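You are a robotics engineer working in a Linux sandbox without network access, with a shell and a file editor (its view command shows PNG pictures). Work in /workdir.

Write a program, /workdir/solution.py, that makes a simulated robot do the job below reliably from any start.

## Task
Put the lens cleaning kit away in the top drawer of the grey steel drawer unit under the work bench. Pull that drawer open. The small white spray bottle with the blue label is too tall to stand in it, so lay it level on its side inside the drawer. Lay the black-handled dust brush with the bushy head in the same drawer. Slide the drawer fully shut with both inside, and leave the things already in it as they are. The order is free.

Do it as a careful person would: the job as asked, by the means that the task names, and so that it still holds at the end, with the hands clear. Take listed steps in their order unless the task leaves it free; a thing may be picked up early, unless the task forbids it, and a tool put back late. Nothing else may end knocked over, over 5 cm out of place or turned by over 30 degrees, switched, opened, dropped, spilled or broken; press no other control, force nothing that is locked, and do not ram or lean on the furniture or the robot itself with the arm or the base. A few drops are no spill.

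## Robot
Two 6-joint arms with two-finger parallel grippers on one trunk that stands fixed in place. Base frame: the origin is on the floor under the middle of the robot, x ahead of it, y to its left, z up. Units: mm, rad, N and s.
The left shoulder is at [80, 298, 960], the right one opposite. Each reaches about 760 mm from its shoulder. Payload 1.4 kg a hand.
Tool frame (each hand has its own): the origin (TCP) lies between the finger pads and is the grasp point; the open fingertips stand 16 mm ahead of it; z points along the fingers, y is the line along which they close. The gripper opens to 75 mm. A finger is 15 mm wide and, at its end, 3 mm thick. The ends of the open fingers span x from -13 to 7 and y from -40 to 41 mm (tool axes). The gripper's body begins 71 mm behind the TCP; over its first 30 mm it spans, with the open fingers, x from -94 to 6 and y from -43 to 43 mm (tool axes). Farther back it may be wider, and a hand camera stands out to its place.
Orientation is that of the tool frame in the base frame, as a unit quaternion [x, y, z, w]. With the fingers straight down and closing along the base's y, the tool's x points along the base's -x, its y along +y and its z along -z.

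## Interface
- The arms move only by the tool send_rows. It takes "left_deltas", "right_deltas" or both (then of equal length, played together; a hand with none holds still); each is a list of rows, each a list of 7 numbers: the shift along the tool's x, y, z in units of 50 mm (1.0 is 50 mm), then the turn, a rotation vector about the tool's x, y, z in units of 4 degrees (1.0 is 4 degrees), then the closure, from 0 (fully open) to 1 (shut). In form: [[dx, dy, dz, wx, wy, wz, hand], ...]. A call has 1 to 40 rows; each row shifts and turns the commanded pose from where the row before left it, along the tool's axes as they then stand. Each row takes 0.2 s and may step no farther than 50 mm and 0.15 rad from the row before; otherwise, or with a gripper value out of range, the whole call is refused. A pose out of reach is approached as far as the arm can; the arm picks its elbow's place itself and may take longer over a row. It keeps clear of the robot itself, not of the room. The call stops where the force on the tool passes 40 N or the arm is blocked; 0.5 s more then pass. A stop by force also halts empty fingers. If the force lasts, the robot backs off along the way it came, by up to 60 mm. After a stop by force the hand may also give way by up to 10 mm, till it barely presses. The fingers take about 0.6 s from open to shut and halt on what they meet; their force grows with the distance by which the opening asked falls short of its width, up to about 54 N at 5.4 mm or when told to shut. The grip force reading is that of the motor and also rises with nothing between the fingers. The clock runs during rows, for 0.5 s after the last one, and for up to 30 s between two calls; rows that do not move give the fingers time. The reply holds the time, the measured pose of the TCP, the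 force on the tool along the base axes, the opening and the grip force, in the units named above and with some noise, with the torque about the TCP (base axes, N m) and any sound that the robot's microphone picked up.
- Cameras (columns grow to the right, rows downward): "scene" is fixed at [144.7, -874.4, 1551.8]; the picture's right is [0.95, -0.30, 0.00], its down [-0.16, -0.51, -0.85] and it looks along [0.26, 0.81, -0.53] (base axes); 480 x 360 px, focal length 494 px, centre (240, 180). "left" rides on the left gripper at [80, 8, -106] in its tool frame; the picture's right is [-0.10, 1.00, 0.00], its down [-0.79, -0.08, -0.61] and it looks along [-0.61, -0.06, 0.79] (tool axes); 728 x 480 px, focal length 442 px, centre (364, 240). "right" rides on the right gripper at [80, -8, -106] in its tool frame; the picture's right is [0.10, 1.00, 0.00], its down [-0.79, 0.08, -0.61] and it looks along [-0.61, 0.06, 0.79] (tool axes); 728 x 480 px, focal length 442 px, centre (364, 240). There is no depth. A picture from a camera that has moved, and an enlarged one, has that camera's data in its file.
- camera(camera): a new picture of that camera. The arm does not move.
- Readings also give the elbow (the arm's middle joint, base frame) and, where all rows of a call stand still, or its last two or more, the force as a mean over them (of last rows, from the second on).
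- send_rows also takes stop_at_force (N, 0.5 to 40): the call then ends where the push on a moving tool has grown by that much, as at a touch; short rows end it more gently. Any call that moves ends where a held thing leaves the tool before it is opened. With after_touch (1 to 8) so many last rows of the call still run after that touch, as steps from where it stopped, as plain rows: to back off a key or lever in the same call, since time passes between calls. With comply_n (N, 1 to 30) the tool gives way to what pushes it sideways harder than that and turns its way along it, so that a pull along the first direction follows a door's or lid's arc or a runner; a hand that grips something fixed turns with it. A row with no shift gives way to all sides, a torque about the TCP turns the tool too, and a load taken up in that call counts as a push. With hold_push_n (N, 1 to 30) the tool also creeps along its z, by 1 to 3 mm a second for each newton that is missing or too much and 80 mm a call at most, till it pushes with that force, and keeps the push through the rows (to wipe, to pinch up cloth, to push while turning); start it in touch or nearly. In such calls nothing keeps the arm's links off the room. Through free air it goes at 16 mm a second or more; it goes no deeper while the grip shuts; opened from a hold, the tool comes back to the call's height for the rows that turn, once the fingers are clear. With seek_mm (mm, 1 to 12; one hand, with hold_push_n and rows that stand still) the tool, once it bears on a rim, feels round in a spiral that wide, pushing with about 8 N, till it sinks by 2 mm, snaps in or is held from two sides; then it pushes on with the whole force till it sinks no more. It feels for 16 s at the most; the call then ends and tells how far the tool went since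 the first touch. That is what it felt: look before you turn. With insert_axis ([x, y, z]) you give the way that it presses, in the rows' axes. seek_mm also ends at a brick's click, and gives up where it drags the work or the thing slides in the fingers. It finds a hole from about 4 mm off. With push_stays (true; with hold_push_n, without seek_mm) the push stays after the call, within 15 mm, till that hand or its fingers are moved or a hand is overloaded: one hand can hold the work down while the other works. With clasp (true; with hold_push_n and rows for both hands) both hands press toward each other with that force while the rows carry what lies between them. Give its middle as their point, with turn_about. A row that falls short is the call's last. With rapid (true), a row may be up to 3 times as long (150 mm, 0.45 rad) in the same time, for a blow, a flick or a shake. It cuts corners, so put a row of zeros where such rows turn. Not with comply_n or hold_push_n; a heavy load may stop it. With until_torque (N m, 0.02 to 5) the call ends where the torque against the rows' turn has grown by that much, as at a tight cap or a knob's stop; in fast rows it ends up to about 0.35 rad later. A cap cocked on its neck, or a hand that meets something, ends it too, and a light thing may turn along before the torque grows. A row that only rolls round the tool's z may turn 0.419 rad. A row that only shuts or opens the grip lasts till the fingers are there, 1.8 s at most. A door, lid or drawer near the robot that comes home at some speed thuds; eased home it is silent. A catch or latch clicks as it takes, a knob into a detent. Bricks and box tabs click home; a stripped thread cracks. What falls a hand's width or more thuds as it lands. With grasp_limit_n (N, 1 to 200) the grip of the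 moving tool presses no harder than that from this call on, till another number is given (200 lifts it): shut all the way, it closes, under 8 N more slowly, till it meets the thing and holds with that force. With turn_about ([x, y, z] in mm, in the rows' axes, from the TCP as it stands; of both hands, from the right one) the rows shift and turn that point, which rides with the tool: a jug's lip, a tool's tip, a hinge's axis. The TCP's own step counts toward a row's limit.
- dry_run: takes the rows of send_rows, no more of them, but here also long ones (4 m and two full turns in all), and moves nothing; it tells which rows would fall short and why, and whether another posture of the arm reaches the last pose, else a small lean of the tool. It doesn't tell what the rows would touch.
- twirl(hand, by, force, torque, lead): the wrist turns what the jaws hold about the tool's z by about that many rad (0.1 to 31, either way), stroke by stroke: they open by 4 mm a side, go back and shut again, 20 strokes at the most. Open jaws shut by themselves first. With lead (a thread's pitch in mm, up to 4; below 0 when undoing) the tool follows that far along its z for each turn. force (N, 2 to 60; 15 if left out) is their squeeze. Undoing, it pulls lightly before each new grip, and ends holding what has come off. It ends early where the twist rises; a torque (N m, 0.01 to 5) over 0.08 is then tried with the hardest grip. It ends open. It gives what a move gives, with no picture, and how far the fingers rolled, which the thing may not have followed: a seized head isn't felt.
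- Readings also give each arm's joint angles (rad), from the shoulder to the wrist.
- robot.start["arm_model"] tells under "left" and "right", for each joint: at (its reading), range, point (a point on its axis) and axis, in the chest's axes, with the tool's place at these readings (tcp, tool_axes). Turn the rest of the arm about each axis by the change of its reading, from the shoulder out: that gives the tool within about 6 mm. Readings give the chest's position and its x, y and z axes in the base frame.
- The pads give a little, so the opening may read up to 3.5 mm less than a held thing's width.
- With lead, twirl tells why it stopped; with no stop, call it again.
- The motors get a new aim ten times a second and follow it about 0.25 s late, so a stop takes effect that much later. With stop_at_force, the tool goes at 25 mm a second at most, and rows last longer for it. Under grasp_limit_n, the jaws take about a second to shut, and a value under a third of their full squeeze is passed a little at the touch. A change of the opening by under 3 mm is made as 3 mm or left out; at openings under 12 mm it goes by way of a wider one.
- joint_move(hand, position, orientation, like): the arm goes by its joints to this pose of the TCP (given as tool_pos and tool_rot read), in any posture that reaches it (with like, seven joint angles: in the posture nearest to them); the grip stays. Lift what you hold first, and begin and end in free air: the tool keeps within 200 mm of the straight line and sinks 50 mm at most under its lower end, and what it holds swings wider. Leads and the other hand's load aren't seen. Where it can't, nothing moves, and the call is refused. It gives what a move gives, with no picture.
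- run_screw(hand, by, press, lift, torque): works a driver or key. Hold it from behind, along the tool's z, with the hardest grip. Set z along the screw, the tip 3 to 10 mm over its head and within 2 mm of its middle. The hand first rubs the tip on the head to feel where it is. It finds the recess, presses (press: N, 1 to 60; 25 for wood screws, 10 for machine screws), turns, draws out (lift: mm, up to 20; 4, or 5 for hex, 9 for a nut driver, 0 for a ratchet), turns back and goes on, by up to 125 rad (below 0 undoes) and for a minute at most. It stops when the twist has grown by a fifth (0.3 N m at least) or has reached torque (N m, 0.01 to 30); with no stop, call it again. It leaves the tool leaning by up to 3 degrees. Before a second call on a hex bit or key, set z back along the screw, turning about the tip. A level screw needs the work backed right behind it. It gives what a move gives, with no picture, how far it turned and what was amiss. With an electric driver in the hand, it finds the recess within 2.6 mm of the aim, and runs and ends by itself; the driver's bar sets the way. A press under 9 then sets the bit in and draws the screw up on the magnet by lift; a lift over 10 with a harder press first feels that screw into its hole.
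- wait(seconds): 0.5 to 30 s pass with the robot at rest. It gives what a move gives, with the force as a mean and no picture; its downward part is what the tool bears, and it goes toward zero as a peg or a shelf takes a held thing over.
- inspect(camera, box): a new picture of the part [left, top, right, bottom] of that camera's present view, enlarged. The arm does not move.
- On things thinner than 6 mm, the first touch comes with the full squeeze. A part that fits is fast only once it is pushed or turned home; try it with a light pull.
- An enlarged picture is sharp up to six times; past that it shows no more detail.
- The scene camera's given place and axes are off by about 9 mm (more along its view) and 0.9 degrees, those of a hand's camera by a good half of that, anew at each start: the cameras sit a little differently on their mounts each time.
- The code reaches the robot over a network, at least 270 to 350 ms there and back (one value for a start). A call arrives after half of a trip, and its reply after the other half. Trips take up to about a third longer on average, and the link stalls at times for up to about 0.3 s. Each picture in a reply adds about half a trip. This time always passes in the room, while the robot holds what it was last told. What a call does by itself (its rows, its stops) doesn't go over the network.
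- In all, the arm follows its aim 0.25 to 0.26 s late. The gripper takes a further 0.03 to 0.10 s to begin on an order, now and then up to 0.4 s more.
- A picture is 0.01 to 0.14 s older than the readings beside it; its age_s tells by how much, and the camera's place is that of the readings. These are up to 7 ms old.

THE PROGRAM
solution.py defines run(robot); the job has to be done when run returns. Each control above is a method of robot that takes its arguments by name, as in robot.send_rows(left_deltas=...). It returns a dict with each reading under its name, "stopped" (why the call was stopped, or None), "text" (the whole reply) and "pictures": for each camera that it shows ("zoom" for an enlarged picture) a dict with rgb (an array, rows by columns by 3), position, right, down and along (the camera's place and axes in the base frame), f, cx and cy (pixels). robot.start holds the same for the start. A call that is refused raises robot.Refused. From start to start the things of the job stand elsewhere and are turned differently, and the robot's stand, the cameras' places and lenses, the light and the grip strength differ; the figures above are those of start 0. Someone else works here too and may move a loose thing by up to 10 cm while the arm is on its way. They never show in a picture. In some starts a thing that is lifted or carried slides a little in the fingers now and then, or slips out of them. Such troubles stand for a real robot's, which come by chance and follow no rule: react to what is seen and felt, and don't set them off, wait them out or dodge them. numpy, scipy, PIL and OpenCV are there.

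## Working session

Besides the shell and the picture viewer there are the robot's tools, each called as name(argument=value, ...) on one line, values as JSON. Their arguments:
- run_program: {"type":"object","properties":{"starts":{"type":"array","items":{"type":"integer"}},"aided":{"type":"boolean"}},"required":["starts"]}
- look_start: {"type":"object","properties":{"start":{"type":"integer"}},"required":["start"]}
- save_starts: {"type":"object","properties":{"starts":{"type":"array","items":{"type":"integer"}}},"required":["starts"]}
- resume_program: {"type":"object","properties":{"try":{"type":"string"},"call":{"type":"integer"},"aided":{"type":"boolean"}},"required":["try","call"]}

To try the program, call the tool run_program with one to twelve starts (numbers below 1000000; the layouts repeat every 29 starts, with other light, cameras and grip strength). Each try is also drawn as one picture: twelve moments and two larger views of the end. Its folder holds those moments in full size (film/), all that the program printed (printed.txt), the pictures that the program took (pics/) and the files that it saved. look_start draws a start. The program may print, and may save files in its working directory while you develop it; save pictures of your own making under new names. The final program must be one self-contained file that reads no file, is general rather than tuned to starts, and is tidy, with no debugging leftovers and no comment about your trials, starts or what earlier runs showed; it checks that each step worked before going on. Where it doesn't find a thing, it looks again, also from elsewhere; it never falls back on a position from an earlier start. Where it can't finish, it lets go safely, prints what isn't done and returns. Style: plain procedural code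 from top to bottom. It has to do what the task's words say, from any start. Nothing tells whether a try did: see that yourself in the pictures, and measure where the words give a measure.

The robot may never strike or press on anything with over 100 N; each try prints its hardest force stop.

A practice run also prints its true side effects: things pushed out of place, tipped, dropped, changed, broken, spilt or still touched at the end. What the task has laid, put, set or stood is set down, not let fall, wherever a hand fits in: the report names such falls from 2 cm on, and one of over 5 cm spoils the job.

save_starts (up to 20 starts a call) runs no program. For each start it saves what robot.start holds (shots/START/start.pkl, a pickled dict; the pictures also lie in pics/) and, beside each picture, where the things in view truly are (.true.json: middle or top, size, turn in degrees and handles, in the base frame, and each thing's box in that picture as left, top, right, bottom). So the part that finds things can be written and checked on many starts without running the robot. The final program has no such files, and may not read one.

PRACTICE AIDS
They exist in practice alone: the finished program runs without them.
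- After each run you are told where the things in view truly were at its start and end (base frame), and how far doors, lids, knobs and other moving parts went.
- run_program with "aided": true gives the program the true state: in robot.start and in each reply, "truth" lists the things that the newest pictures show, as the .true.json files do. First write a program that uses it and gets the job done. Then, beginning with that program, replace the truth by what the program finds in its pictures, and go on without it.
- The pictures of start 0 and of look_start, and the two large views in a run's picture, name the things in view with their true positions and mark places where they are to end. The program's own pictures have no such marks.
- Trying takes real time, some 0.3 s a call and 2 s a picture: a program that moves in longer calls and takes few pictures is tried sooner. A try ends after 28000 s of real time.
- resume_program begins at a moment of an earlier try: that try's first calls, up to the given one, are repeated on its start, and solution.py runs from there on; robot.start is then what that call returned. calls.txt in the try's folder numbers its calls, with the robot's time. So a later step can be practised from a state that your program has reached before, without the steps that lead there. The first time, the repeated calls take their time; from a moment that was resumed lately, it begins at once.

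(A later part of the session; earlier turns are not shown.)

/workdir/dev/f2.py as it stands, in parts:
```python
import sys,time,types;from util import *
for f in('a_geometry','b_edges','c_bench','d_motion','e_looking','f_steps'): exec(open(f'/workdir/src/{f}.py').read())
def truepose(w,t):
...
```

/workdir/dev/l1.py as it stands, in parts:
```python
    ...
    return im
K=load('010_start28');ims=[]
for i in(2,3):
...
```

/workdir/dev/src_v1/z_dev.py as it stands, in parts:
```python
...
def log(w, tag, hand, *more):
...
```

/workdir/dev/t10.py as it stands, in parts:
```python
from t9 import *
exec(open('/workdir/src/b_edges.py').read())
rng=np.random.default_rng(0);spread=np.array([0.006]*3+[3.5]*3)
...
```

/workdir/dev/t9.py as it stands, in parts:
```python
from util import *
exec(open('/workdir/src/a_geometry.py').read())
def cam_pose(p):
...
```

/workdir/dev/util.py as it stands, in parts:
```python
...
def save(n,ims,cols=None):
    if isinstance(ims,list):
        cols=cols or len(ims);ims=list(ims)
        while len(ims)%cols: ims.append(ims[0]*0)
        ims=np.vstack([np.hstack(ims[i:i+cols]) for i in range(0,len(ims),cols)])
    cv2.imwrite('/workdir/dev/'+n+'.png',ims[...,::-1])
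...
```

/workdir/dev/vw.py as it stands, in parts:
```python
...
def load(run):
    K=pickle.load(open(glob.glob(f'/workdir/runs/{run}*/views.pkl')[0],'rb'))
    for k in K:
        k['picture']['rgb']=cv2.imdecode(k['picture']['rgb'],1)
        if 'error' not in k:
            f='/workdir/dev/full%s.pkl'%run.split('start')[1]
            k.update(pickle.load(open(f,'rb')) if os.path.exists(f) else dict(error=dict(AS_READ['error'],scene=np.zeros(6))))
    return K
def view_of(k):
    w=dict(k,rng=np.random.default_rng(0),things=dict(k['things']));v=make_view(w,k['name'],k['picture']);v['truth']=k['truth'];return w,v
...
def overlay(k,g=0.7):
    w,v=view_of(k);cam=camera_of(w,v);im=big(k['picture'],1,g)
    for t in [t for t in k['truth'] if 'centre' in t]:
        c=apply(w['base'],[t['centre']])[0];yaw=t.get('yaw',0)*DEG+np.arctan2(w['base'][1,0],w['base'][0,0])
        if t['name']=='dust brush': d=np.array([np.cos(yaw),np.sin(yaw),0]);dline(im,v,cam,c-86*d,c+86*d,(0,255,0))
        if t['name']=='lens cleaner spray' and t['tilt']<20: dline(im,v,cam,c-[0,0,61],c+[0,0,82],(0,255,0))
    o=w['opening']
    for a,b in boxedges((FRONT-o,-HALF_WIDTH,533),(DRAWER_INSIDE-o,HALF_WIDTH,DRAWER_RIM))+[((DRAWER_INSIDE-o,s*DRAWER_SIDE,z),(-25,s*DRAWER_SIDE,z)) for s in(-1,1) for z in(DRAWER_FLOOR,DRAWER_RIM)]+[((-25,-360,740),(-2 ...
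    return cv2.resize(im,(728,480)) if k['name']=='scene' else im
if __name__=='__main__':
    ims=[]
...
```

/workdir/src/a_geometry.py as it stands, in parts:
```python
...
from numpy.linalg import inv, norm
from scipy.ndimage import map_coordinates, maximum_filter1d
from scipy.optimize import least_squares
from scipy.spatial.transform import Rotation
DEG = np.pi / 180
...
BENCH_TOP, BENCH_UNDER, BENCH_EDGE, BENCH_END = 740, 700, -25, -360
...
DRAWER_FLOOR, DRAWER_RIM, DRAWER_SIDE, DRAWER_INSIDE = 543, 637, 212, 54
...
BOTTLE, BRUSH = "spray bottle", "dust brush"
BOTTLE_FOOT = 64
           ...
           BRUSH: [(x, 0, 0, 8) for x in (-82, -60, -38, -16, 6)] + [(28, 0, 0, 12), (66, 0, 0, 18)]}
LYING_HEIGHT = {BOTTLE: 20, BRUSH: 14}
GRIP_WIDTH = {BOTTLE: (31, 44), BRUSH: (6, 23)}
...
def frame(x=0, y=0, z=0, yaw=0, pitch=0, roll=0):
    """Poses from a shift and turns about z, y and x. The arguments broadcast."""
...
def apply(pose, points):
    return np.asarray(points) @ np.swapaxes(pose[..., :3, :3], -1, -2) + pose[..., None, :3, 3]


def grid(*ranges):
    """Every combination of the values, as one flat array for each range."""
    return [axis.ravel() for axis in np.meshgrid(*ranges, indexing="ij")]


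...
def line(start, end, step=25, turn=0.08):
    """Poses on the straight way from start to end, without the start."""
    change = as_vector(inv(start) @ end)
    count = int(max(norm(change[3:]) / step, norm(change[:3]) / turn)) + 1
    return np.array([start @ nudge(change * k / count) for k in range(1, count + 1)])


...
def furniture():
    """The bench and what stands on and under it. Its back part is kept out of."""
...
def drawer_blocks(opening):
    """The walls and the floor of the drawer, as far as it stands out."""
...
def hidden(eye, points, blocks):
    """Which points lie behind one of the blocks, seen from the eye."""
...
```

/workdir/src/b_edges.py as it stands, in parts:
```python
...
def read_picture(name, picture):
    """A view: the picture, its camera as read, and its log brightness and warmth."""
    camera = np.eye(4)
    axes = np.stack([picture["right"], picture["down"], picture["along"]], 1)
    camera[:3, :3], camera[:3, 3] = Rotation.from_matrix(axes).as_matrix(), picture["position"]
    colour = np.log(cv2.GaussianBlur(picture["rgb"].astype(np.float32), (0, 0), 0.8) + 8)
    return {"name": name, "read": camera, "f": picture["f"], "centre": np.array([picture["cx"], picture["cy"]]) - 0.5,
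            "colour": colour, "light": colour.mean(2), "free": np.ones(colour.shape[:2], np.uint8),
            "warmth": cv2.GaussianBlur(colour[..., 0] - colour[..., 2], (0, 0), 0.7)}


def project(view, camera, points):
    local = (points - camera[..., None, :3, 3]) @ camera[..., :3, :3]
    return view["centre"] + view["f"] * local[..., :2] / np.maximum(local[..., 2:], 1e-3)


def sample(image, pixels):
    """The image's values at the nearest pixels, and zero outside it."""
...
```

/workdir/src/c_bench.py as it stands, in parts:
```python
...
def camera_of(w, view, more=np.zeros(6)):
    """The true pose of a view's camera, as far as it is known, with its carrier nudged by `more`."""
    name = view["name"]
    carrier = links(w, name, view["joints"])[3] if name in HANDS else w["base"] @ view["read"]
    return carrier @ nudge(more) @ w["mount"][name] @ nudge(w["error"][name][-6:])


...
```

View /workdir/dev/a.png

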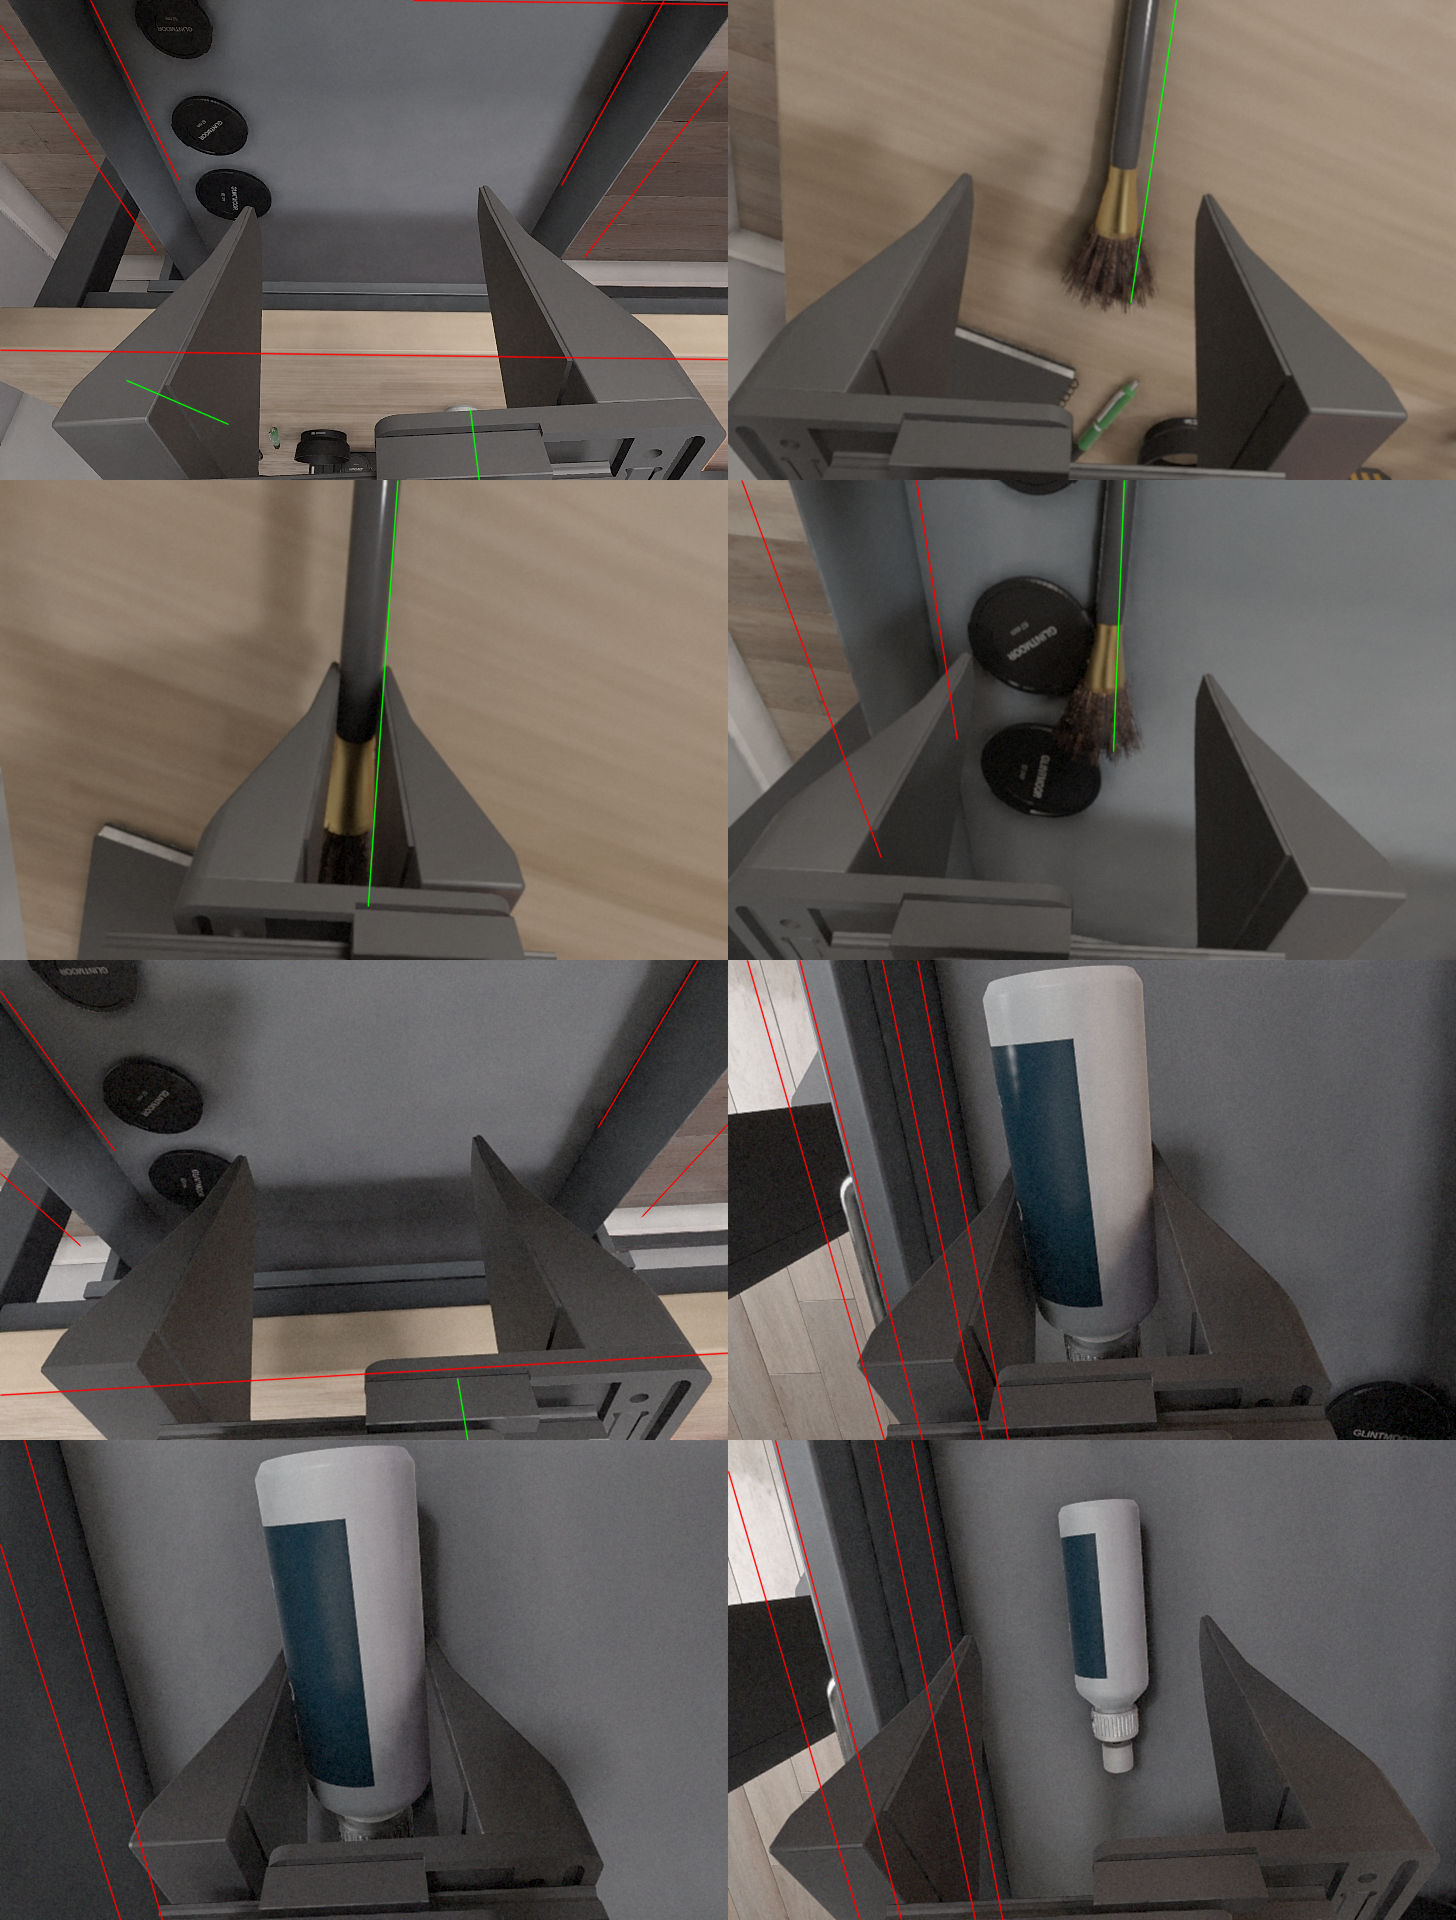

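```bash
cd /workdir/dev && cat > o3.py <<'EOF'
from vw import *
def onplane(v,cam,px,z):
    d=cam[:3,:3]@np.r_[(np.array(px)-v['centre'])/v['f'],1];return cam[:3,3]+d*(z-cam[2,3])/d[2]
def strip(run,i,a,b,za,zb,L=200):
    k=load(run)[i];w,v=view_of(k);cam=camera_of(w,v);A,B=onplane(v,cam,a,za),onplane(v,cam,b,zb);ax=(B-A)/norm(B-A)
    print(run,i,'len',norm(B-A))
    s=np.arange(-10,L-10,1/7);t=np.arange(-30,30,1/7);c=A+s[:,None]*ax;n=np.cross(ax,c-cam[:3,3]);n/=norm(n,axis=1)[:,None]
    uv=project(v,cam,(c[None]+t[:,None,None]*n[None]).reshape(-1,3)).reshape(len(t),len(s),2).astype(np.float32)
    im=cv2.remap(big(k['picture'],1,.7),uv[...,0],uv[...,1],cv2.INTER_CUBIC)
    for x in range(0,L-10,10): cv2.line(im,((x+10)*7,0),((x+10)*7,30),(255,255,0));cv2.putText(im,str(x),((x+10)*7+2,45),0,.4,(255,255,0))
    for y in (-20,-10,0,10,20):
        for x in range(0,L*7,35): cv2.circle(im,(x,(y+30)*7),1,(255,0,0),-1)
    return im
save('a',[strip('010_start5',16,(371,66),(391,330),563,563),strip('010_start28',17,(412,0),(380,300),747,757)],1)
k=load('010_start5');save('b',[overlay(k[i]) for i in(5,6,17,18)],2)
EOF
python3 o3.py
```

```text
010_start5 16 len 144.55179142702966
010_start28 17 len 147.37852241051138
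```

View /workdir/dev/a.png

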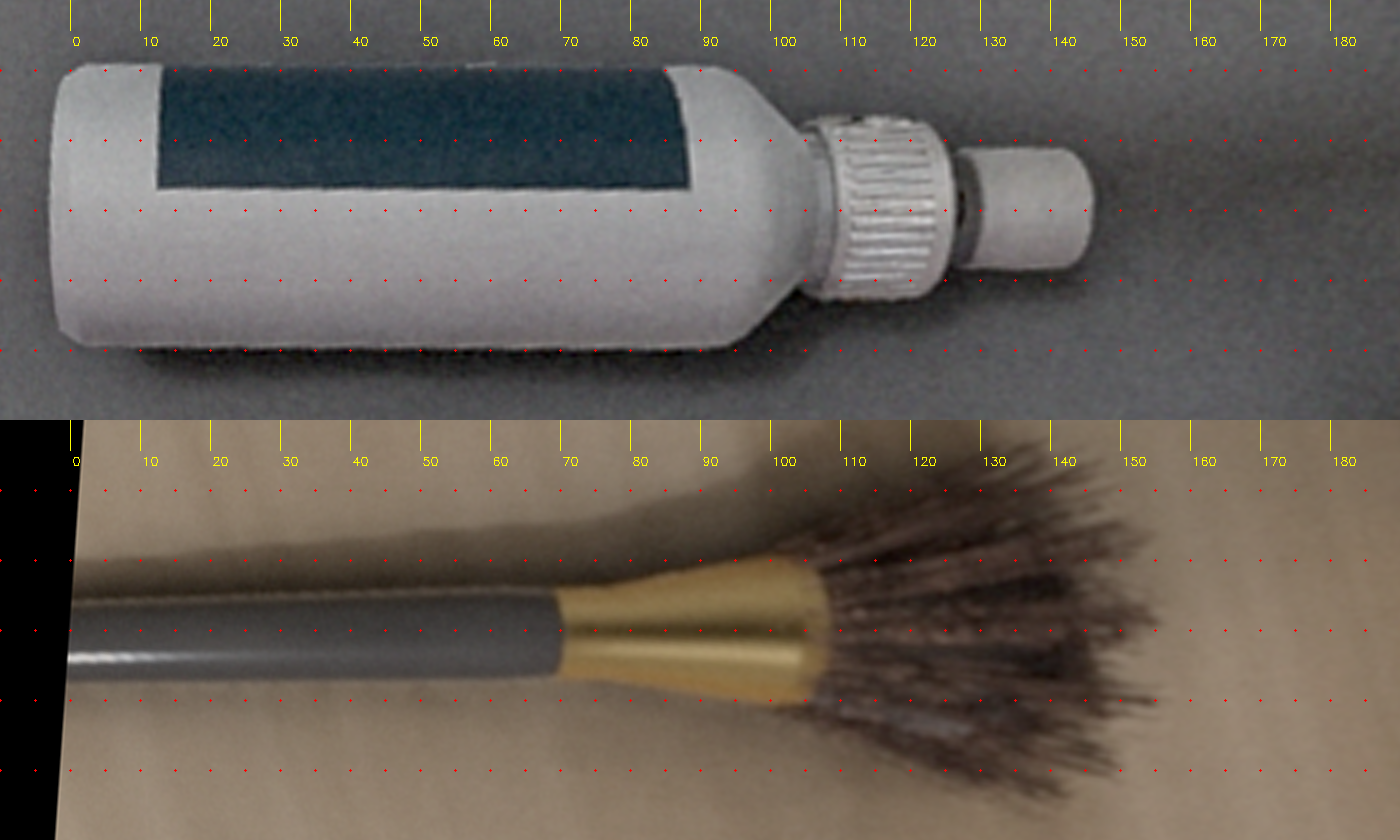

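View /workdir/dev/b.png

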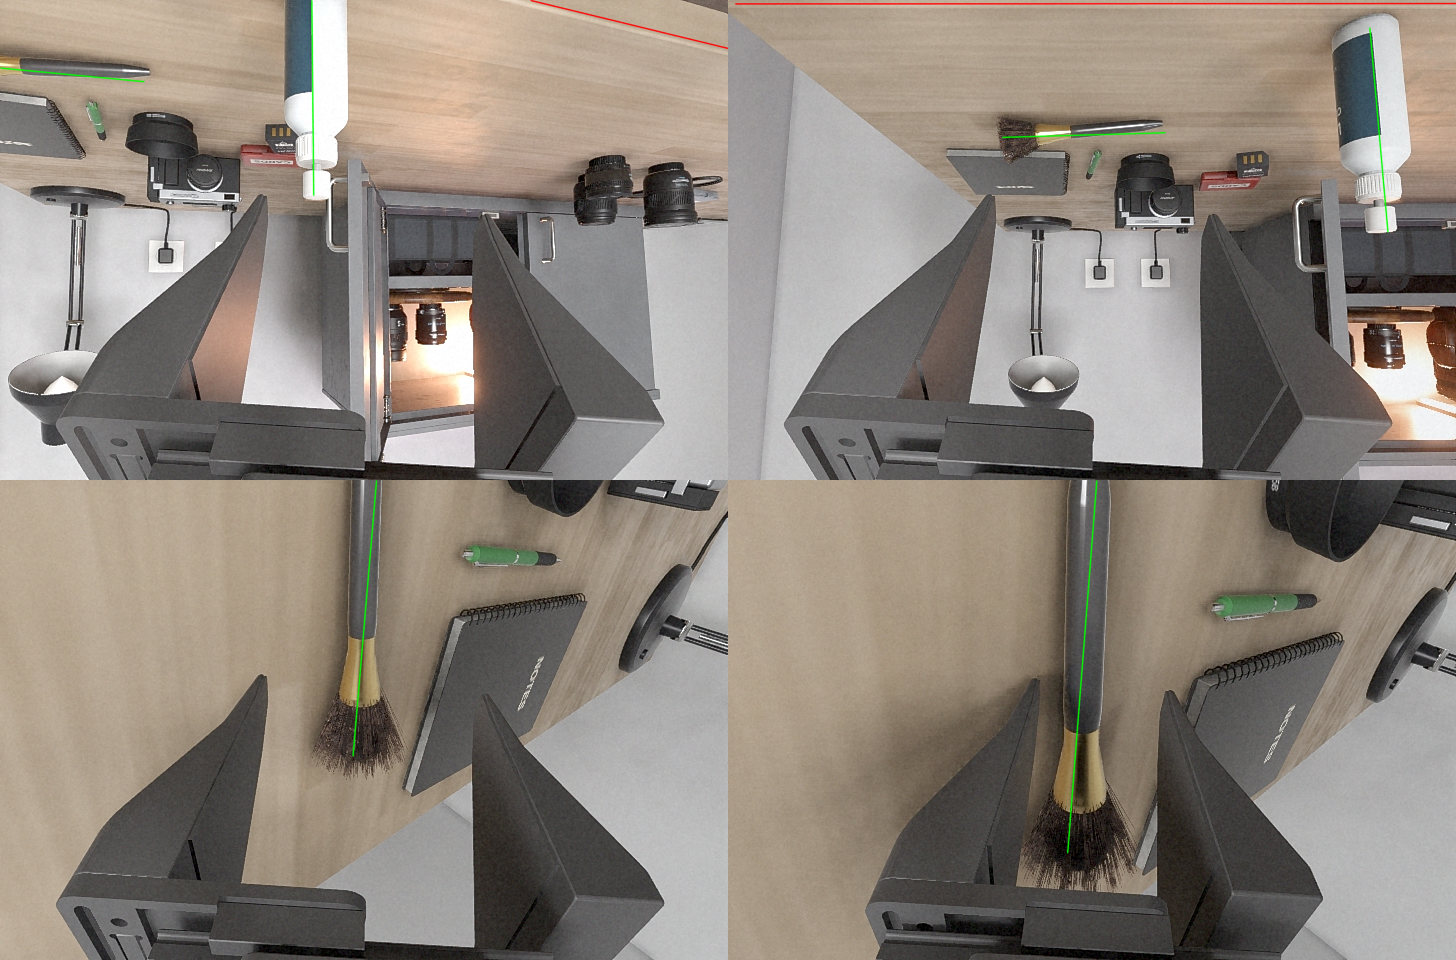

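```bash
cd /workdir && cat > src/c_things.py <<'EOF'


# ---------------------------------------------------------------- finding the things

# A paint shows by either of two weightings of how much lighter and how much warmer it is than what lies around it.
WHITE, LABEL, BLACK, GOLD, BROWN = range(5)
PAINTS = np.array([[(3, -6), (3, -6)], [(3, -6), (-0.7, -4)], [(-1.7, -4), (-1.7, -4)], [(0, 4), (0, 4)],
                   [(-2.5, 0), (-2, 3)]], np.float32)
# Rows of x, radius and paint along each thing; the first and the last row are its ends.
OUTLINES = {BOTTLE: [(-64, 18, WHITE), (-60, 19.8, WHITE), (-55, 20, WHITE)]
            + [(x, 20, LABEL) for x in (-46, -34, -22, -10, 2, 14)]
            + [(25, 20, WHITE), (34, 16.5, WHITE), (46, 13, WHITE), (54, 13, WHITE), (68, 8.5, WHITE),
               (75, 8.5, WHITE), (79, 7, WHITE)],
            BRUSH: [(-86, 2, BLACK), (-78, 3.5, BLACK), (-64, 4.6, BLACK), (-50, 5.3, BLACK), (-36, 5.7, BLACK),
                    (-22, 6, BLACK), (-8, 6.3, BLACK), (4, 6.3, BLACK), (13, 6.5, GOLD), (21, 7.8, GOLD),
                    (29, 9.3, GOLD), (37, 10.4, GOLD), (50, 13, BROWN), (62, 17, BROWN), (78, 14, BROWN)]}
MARKS = {BOTTLE: (30, WHITE), BRUSH: (29, GOLD)}
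SLOPES = {BOTTLE: 0, BRUSH: 0.075}


def unit(vectors):
    return vectors / (np.sqrt((vectors ** 2).sum(-1, keepdims=True)) + 1e-9)


def shows(paint, difference):
    return np.tanh((PAINTS[paint] * difference[..., None, :]).sum(-1).max(-1))


def outline_contrast(view, camera, name, poses, width):
    """For each pose, how well each point of the thing's outline shows; NaN where it is out of sight.

    The picture is compared that many mm inside and outside the outline.
    """
    outline = np.array(OUTLINES[name], np.float32)
    x, radius, paint = np.concatenate([outline, outline[1:-1]]).T
    side = np.r_[0, np.ones(len(outline) - 2), 0, -np.ones(len(outline) - 2)][:, None]
    local = (inv(camera) @ poses).astype(np.float32)
    centres = apply(local, np.c_[x, 0 * x, SLOPES[name] * x])
    sight, axis = unit(centres), local[:, None, :3, 0] * np.where(side, 1, np.sign(x)[:, None])
    facing = (axis * sight).sum(-1, keepdims=True)
    across = side * unit(np.cross(axis, sight))
    rim = centres + radius[:, None] * np.where(side, across, -np.sign(facing) * unit(sight - facing * axis))
    outward = np.where(side, across, unit(axis - facing * sight))
    inner, outer = (project(view, np.eye(4), rim + outward * step[:, None]).astype(np.float32)
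                    for step in (-np.minimum(width, 0.8 * radius), width + 3.0 * (paint == BROWN)))
    inside, outside = (cv2.remap(view["tones"], pixels, None, cv2.INTER_LINEAR) for pixels in (inner, outer))
    seen = (sample(view["free"], inner) > 0) & (sample(view["free"], outer) > 0)
    return np.where(seen, shows(paint.astype(int), inside - outside), np.nan)


def evidence(view, camera, name, poses, width):
    parts = np.array_split(poses, len(poses) // 5000 + 1)
    return np.concatenate([np.nansum(outline_contrast(view, camera, name, part, width) - 0.3, axis=1) for part in parts])


def fit_thing(w, view, name, pose, spread):
    """Fit the thing's outline near a pose, within about that spread of its x, y, z, yaw and pitch.

    Gives the pose, how well the outline shows (0 to 1), and the share of it that is in sight.
    """
    camera = camera_of(w, view)
    finest = 2.2 * norm(pose[:3, 3] - camera[:3, 3]) / view["f"]
    tries = w["rng"].normal(size=(1500, 5))
    for width in np.geomspace(max(6, finest), finest, 9):
        poses = pose @ frame(*(tries * spread).T)
        best = tries[np.argsort(0.15 * (tries ** 2).sum(1) - evidence(view, camera, name, poses, width))[:25]]
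        scatter = w["rng"].multivariate_normal(np.zeros(5), np.cov(best.T) + 1e-4 * np.eye(5), 300)
        tries = np.concatenate([best, best[w["rng"].integers(25, size=300)] + 0.9 * scatter])
    pose = pose @ frame(*(best[:8].mean(0) * spread))
    contrast = outline_contrast(view, camera, name, pose[None], 1.5 * finest)[0]
    seen = ~np.isnan(contrast)
    return pose, np.maximum(contrast[seen], 0).sum() / max(seen.sum(), 1), seen.mean()


def stands(pose):
    return pose[2, 0] > 0.7


def resting_spread(pose, shift):
    return np.array((2, shift, shift, 0, 0) if stands(pose) else (shift, shift, 2, shift / 60, 0.01))


def surfaces(w, step):
    """Points on the near part of the bench and on the floor of the open drawer."""
    bench = grid(np.arange(BENCH_EDGE + 5, 320, step), np.arange(BENCH_END + 5, 380, step), [BENCH_TOP])
    floor = grid(np.arange(DRAWER_INSIDE + 10 - w["opening"], 40, step), np.arange(-200, 201, step), [DRAWER_FLOOR])
    return np.r_[np.stack(bench, 1), np.stack(floor, 1)]


def find_thing(w, view, name):
    """The pose in which the thing shows in a view, on the bench or in the drawer, or None."""
    camera, (mark, paint) = camera_of(w, view), MARKS[name]
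    blocks = furniture()[:2] + drawer_blocks(w["opening"])
    small = cv2.resize(view["tones"], None, fx=0.25, fy=0.25, interpolation=cv2.INTER_AREA)
    around = cv2.resize(median_filter(small, (21, 21, 1)), view["light"].shape[::-1])
    marked = (shows(paint, (view["tones"] - around) / 3) + 2) * view["free"]
    postures = [(frame(z=LYING_HEIGHT[name], yaw=np.arange(0, 360, 6) * DEG) @ frame(-mark), LYING_HEIGHT[name], 700)]
    if name == BOTTLE:
        postures.append((frame(z=BOTTLE_FOOT, pitch=-np.pi / 2)[None], BOTTLE_FOOT + mark, 4000))
    spots, poses = surfaces(w, 4), []
    for turned, height, count in postures:
        marks = spots + (0, 0, height)
        value = sample(marked, project(view, camera, marks)) * ~hidden(camera[:3, 3], marks, blocks)
        likely = np.argsort(-value)[:count]
        poses.append((frame(*spots[likely[value[likely] > 0]].T)[:, None] @ turned).reshape(-1, 4, 4))
    poses, fits = np.concatenate(poses), []
    if len(poses) == 0:
        return None
    score = evidence(view, camera, name, poses, 5)
    for _ in range(5):
        guess = poses[score.argmax()]
        fits.append(fit_thing(w, view, name, guess, resting_spread(guess, 4)))
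        score[(norm(poses[:, :3, 3] - guess[:3, 3], axis=1) < 25) & (poses[:, :3, 0] @ guess[:3, 0] > 0.9)] = -np.inf
    pose, clear, share = max(fits, key=lambda fit: (fit[1] - 0.3) * fit[2])
    log_fit(w, name, pose, clear, share)
    return pose if clear > 0.62 and share > 0.6 else None
EOF
python3 - <<'EOF'
p='src/b_edges.py';s=open(p).read()
a=s.index('    colour = np.log');b=s.index('def project')
s=s[:a]+'''    colour = np.log(cv2.GaussianBlur(picture["rgb"].astype(np.float32), (0, 0), 0.8) + 8)
    light, warmth = colour.mean(2), cv2.GaussianBlur(colour[..., 0] - colour[..., 2], (0, 0), 0.7)
    return {"name": name, "read": camera, "f": picture["f"], "centre": np.array([picture["cx"], picture["cy"]]) - 0.5,
            "colour": colour, "light": light, "warmth": warmth, "tones": np.dstack([light, warmth]),
            "free": np.ones(light.shape, np.uint8)}


'''+s[b:]
open(p,'w').write(s)
p='src/a_geometry.py';s=open(p).read()
s=s.replace('maximum_filter1d\n','maximum_filter1d, median_filter\n',1).replace('{BOTTLE: 20, BRUSH: 14}','{BOTTLE: 20, BRUSH: 10}')
open(p,'w').write(s)
EOF
cd dev && sed -i "s/'c_bench',/'c_bench','c_things',/" f2.py && cat > v1.py <<'EOF'
from vw import *
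FIT=[]
def log_fit(w,name,pose,clear,share): FIT.append((pose,clear,share))
TN={BOTTLE:'lens cleaner spray',BRUSH:'dust brush'}
def draw_thing(im,v,cam,name,pose,col):
    o=np.array(OUTLINES[name]);c=apply(pose,np.c_[o[:,0],0*o[:,0],SLOPES[name]*o[:,0]]);n=unit(np.cross(pose[:3,0],c-cam[:3,3]))*o[:,1:2]
    if ((c-cam[:3,3])@cam[:3,2]).min()>20: cv2.polylines(im,[np.clip(project(v,cam,np.r_[c+n,(c-n)[::-1]])*16,-1e6,1e6).astype(np.int32)],True,col,1,cv2.LINE_AA,4)
def job(a):
    run,i=a;k=load(run)[i];w,v=view_of(k);o=f"{run}:{i} {k['name'][0]} w{k['now'][k['name']+'_grip_width']:.0f}";im=big(k['picture'],1,.8);cam=camera_of(w,v)
    for name in (BOTTLE,BRUSH):
        t0=time.time();FIT.clear();p=find_thing(w,v,name);T=[t for t in k['truth'] if t['name']==TN[name] and 'centre' in t]
        if not FIT: continue
        pose,clear,share=FIT[-1];err=(pose[:3,3]-apply(w['base'],[T[0]['centre']])[0]) if T else None
        o+=f" | {'OK ' if p is not None else '-- '}{clear:.2f} {share:.2f} {'st' if stands(pose) else 'ly'} {err} {time.time()-t0:.1f}s"
        draw_thing(im,v,cam,name,pose,(0,255,0) if p is not None else (255,0,0))
    cv2.putText(im,f'{run}:{i}',(5,470),0,.7,(255,255,0),2)
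    return o,im
if __name__=='__main__':
    from multiprocessing import Pool
    jobs=[(a.split(':')[0],i) for a in sys.argv[2:] for i in eval('['+a.split(':')[1]+']')]
    R=Pool(2).map(job,jobs)
    for o,_ in R: print(o)
    c=int(sys.argv[1]);save('a',[cv2.resize(r[1],None,fx=2/c,fy=2/c,interpolation=cv2.INTER_AREA) for r in R],c)
EOF
export OMP_NUM_THREADS=1; python3 v1.py 4 010_start28:0,5,6,7,9,10,16,17,18,24,25 010_start5:5,6,7,9,10,16,17,18,25
```

```text
multiprocessing.pool.RemoteTraceback: 
"""
Traceback (most recent call last):
  File "/workdir/dev/v1.py", line 11, in job
    t0=time.time();FIT.clear();p=find_thing(w,v,name);T=[t for t in k['truth'] if t['name']==TN[name] and 'centre' in t]
                                 ~~~~~~~~~~^^^^^^^^^^
  File "<string>", line 115, in find_thing
NameError: name 'log_fit' is not defined
"""

The above exception was the direct cause of the following exception:

Traceback (most recent call last):
  File "/workdir/dev/v1.py", line 21, in <module>
    R=Pool(2).map(job,jobs)
NameError: name 'log_fit' is not defined
```

```bash
cd /workdir/dev && sed -i "s/^FIT=\[\]$//; s/^def log_fit.*$//" v1.py && sed -i "2a FIT=[]\ndef log_fit(w,name,pose,clear,share): FIT.append((pose,clear,share))\ndef log(*a): pass\ndef log_view(*a): pass" f2.py && export OMP_NUM_THREADS=1; python3 v1.py 4 010_start28:0,5,6,7,9,10,16,17,18,24,25 010_start5:5,6,7,9,10,16,17,18,25
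```

```text
010_start28:0 l w75 | -- 0.86 0.43 ly [ -44.  -358.6  -47.3] 1.1s | OK 0.71 0.64 ly [-59.8  -2.2  -4.2] 1.0s
010_start28:5 l w75 | OK 0.97 1.00 st [ 7.4 -7.5  2.8] 1.0s | OK 0.77 1.00 ly [154.9 282.   -6. ] 0.9s
010_start28:6 l w75 | OK 1.00 1.00 st [17.2 -4.2  3.2] 1.0s | OK 0.90 1.00 ly [ 0.3 -2.8  0.5] 0.9s
010_start28:7 l w75 | -- 0.61 0.90 ly [-197.8 -303.8 -237.1] 1.1s | -- 0.56 0.50 ly [-319.8  370.6 -203.1] 1.0s
010_start28:9 r w75 | OK 0.74 1.00 ly [ 36.  160.9 -42.1] 1.1s | -- 0.45 1.00 ly [132.  447.   -6.8] 1.0s
010_start28:10 r w75 | OK 0.81 0.97 ly [ 20.3 197.2 -33.9] 1.1s | OK 0.62 1.00 ly [242.6 355.9  -9.3] 0.9s
010_start28:16 r w75 | -- 0.49 0.73 ly [-250.6 -298.1 -237.8] 1.1s | -- 0.72 0.25 ly [ -44.1   51.6 -201.9] 1.0s
010_start28:17 r w75 | -- 0.67 0.50 st [-151.5 -342.2    3.3] 1.0s | OK 0.66 0.89 ly [  6.9 -11.1  -8.9] 0.9s
010_start28:18 r w43 | -- 0.63 0.33 st [-151.5 -341.8    1.3] 1.1s | -- 0.71 0.57 ly [  3.3 -12.   -5.1] 1.0s
010_start28:24 r w75 | -- 0.48 1.00 ly [-273.2 -280.  -237.4] 1.0s | -- 0.61 0.82 ly [ 2.  -8.3 -5.6] 1.0s
010_start28:25 r w75 | OK 0.71 1.00 st [-325.8 -265.8 -194.2] 1.2s | -- 0.59 1.00 ly [ 5.7 -2.4 -5.2] 1.0s
010_start5:5 r w75 | OK 0.98 0.97 st [19.   7.7  1.8] 1.0s | OK 0.92 0.68 ly [-0.4  3.5 -4.8] 0.9s
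010_start5:6 r w75 | OK 0.98 1.00 st [ 0.1 -3.2  2.2] 1.0s | OK 0.83 1.00 ly [-2.8 -4.8 -4.3] 0.9s
010_start5:7 l w75 | -- 0.58 1.00 ly [-111.7 -230.6 -236. ] 1.1s | -- 0.39 0.96 ly [-208.9  347.6 -202.5] 1.0s
010_start5:9 l w75 | OK 0.80 1.00 ly [309.7  27.  -39.8] 1.1s | OK 0.80 1.00 ly [176.7 217.7  -6.5] 0.9s
010_start5:10 l w75 | -- 0.61 1.00 st [66.9 45.3  1.2] 1.1s | OK 0.69 1.00 ly [148.2 173.9  -6.3] 1.0s
010_start5:16 l w75 | OK 0.97 1.00 ly [ 1.  -2.4  0.1] 1.1s | -- 0.50 0.96 ly [-328.2  185.6 -201.4] 1.0s
010_start5:17 r w75 | -- 0.56 1.00 ly [ 357.  -256.3  196.1] 1.1s | OK 0.85 0.82 ly [ 0.1  1.8 -1.9] 1.0s
010_start5:18 r w44 | -- 0.73 0.57 ly [ 360.8 -264.1  195.6] 1.1s | OK 0.77 0.86 ly [ 8.  -9.6 -5.6] 1.0s
010_start5:25 r w75 | OK 0.90 1.00 ly [-0.2  2.  -0.1] 1.1s | -- 0.50 1.00 ly [-341.5  207.5 -200.7] 1.0s
```

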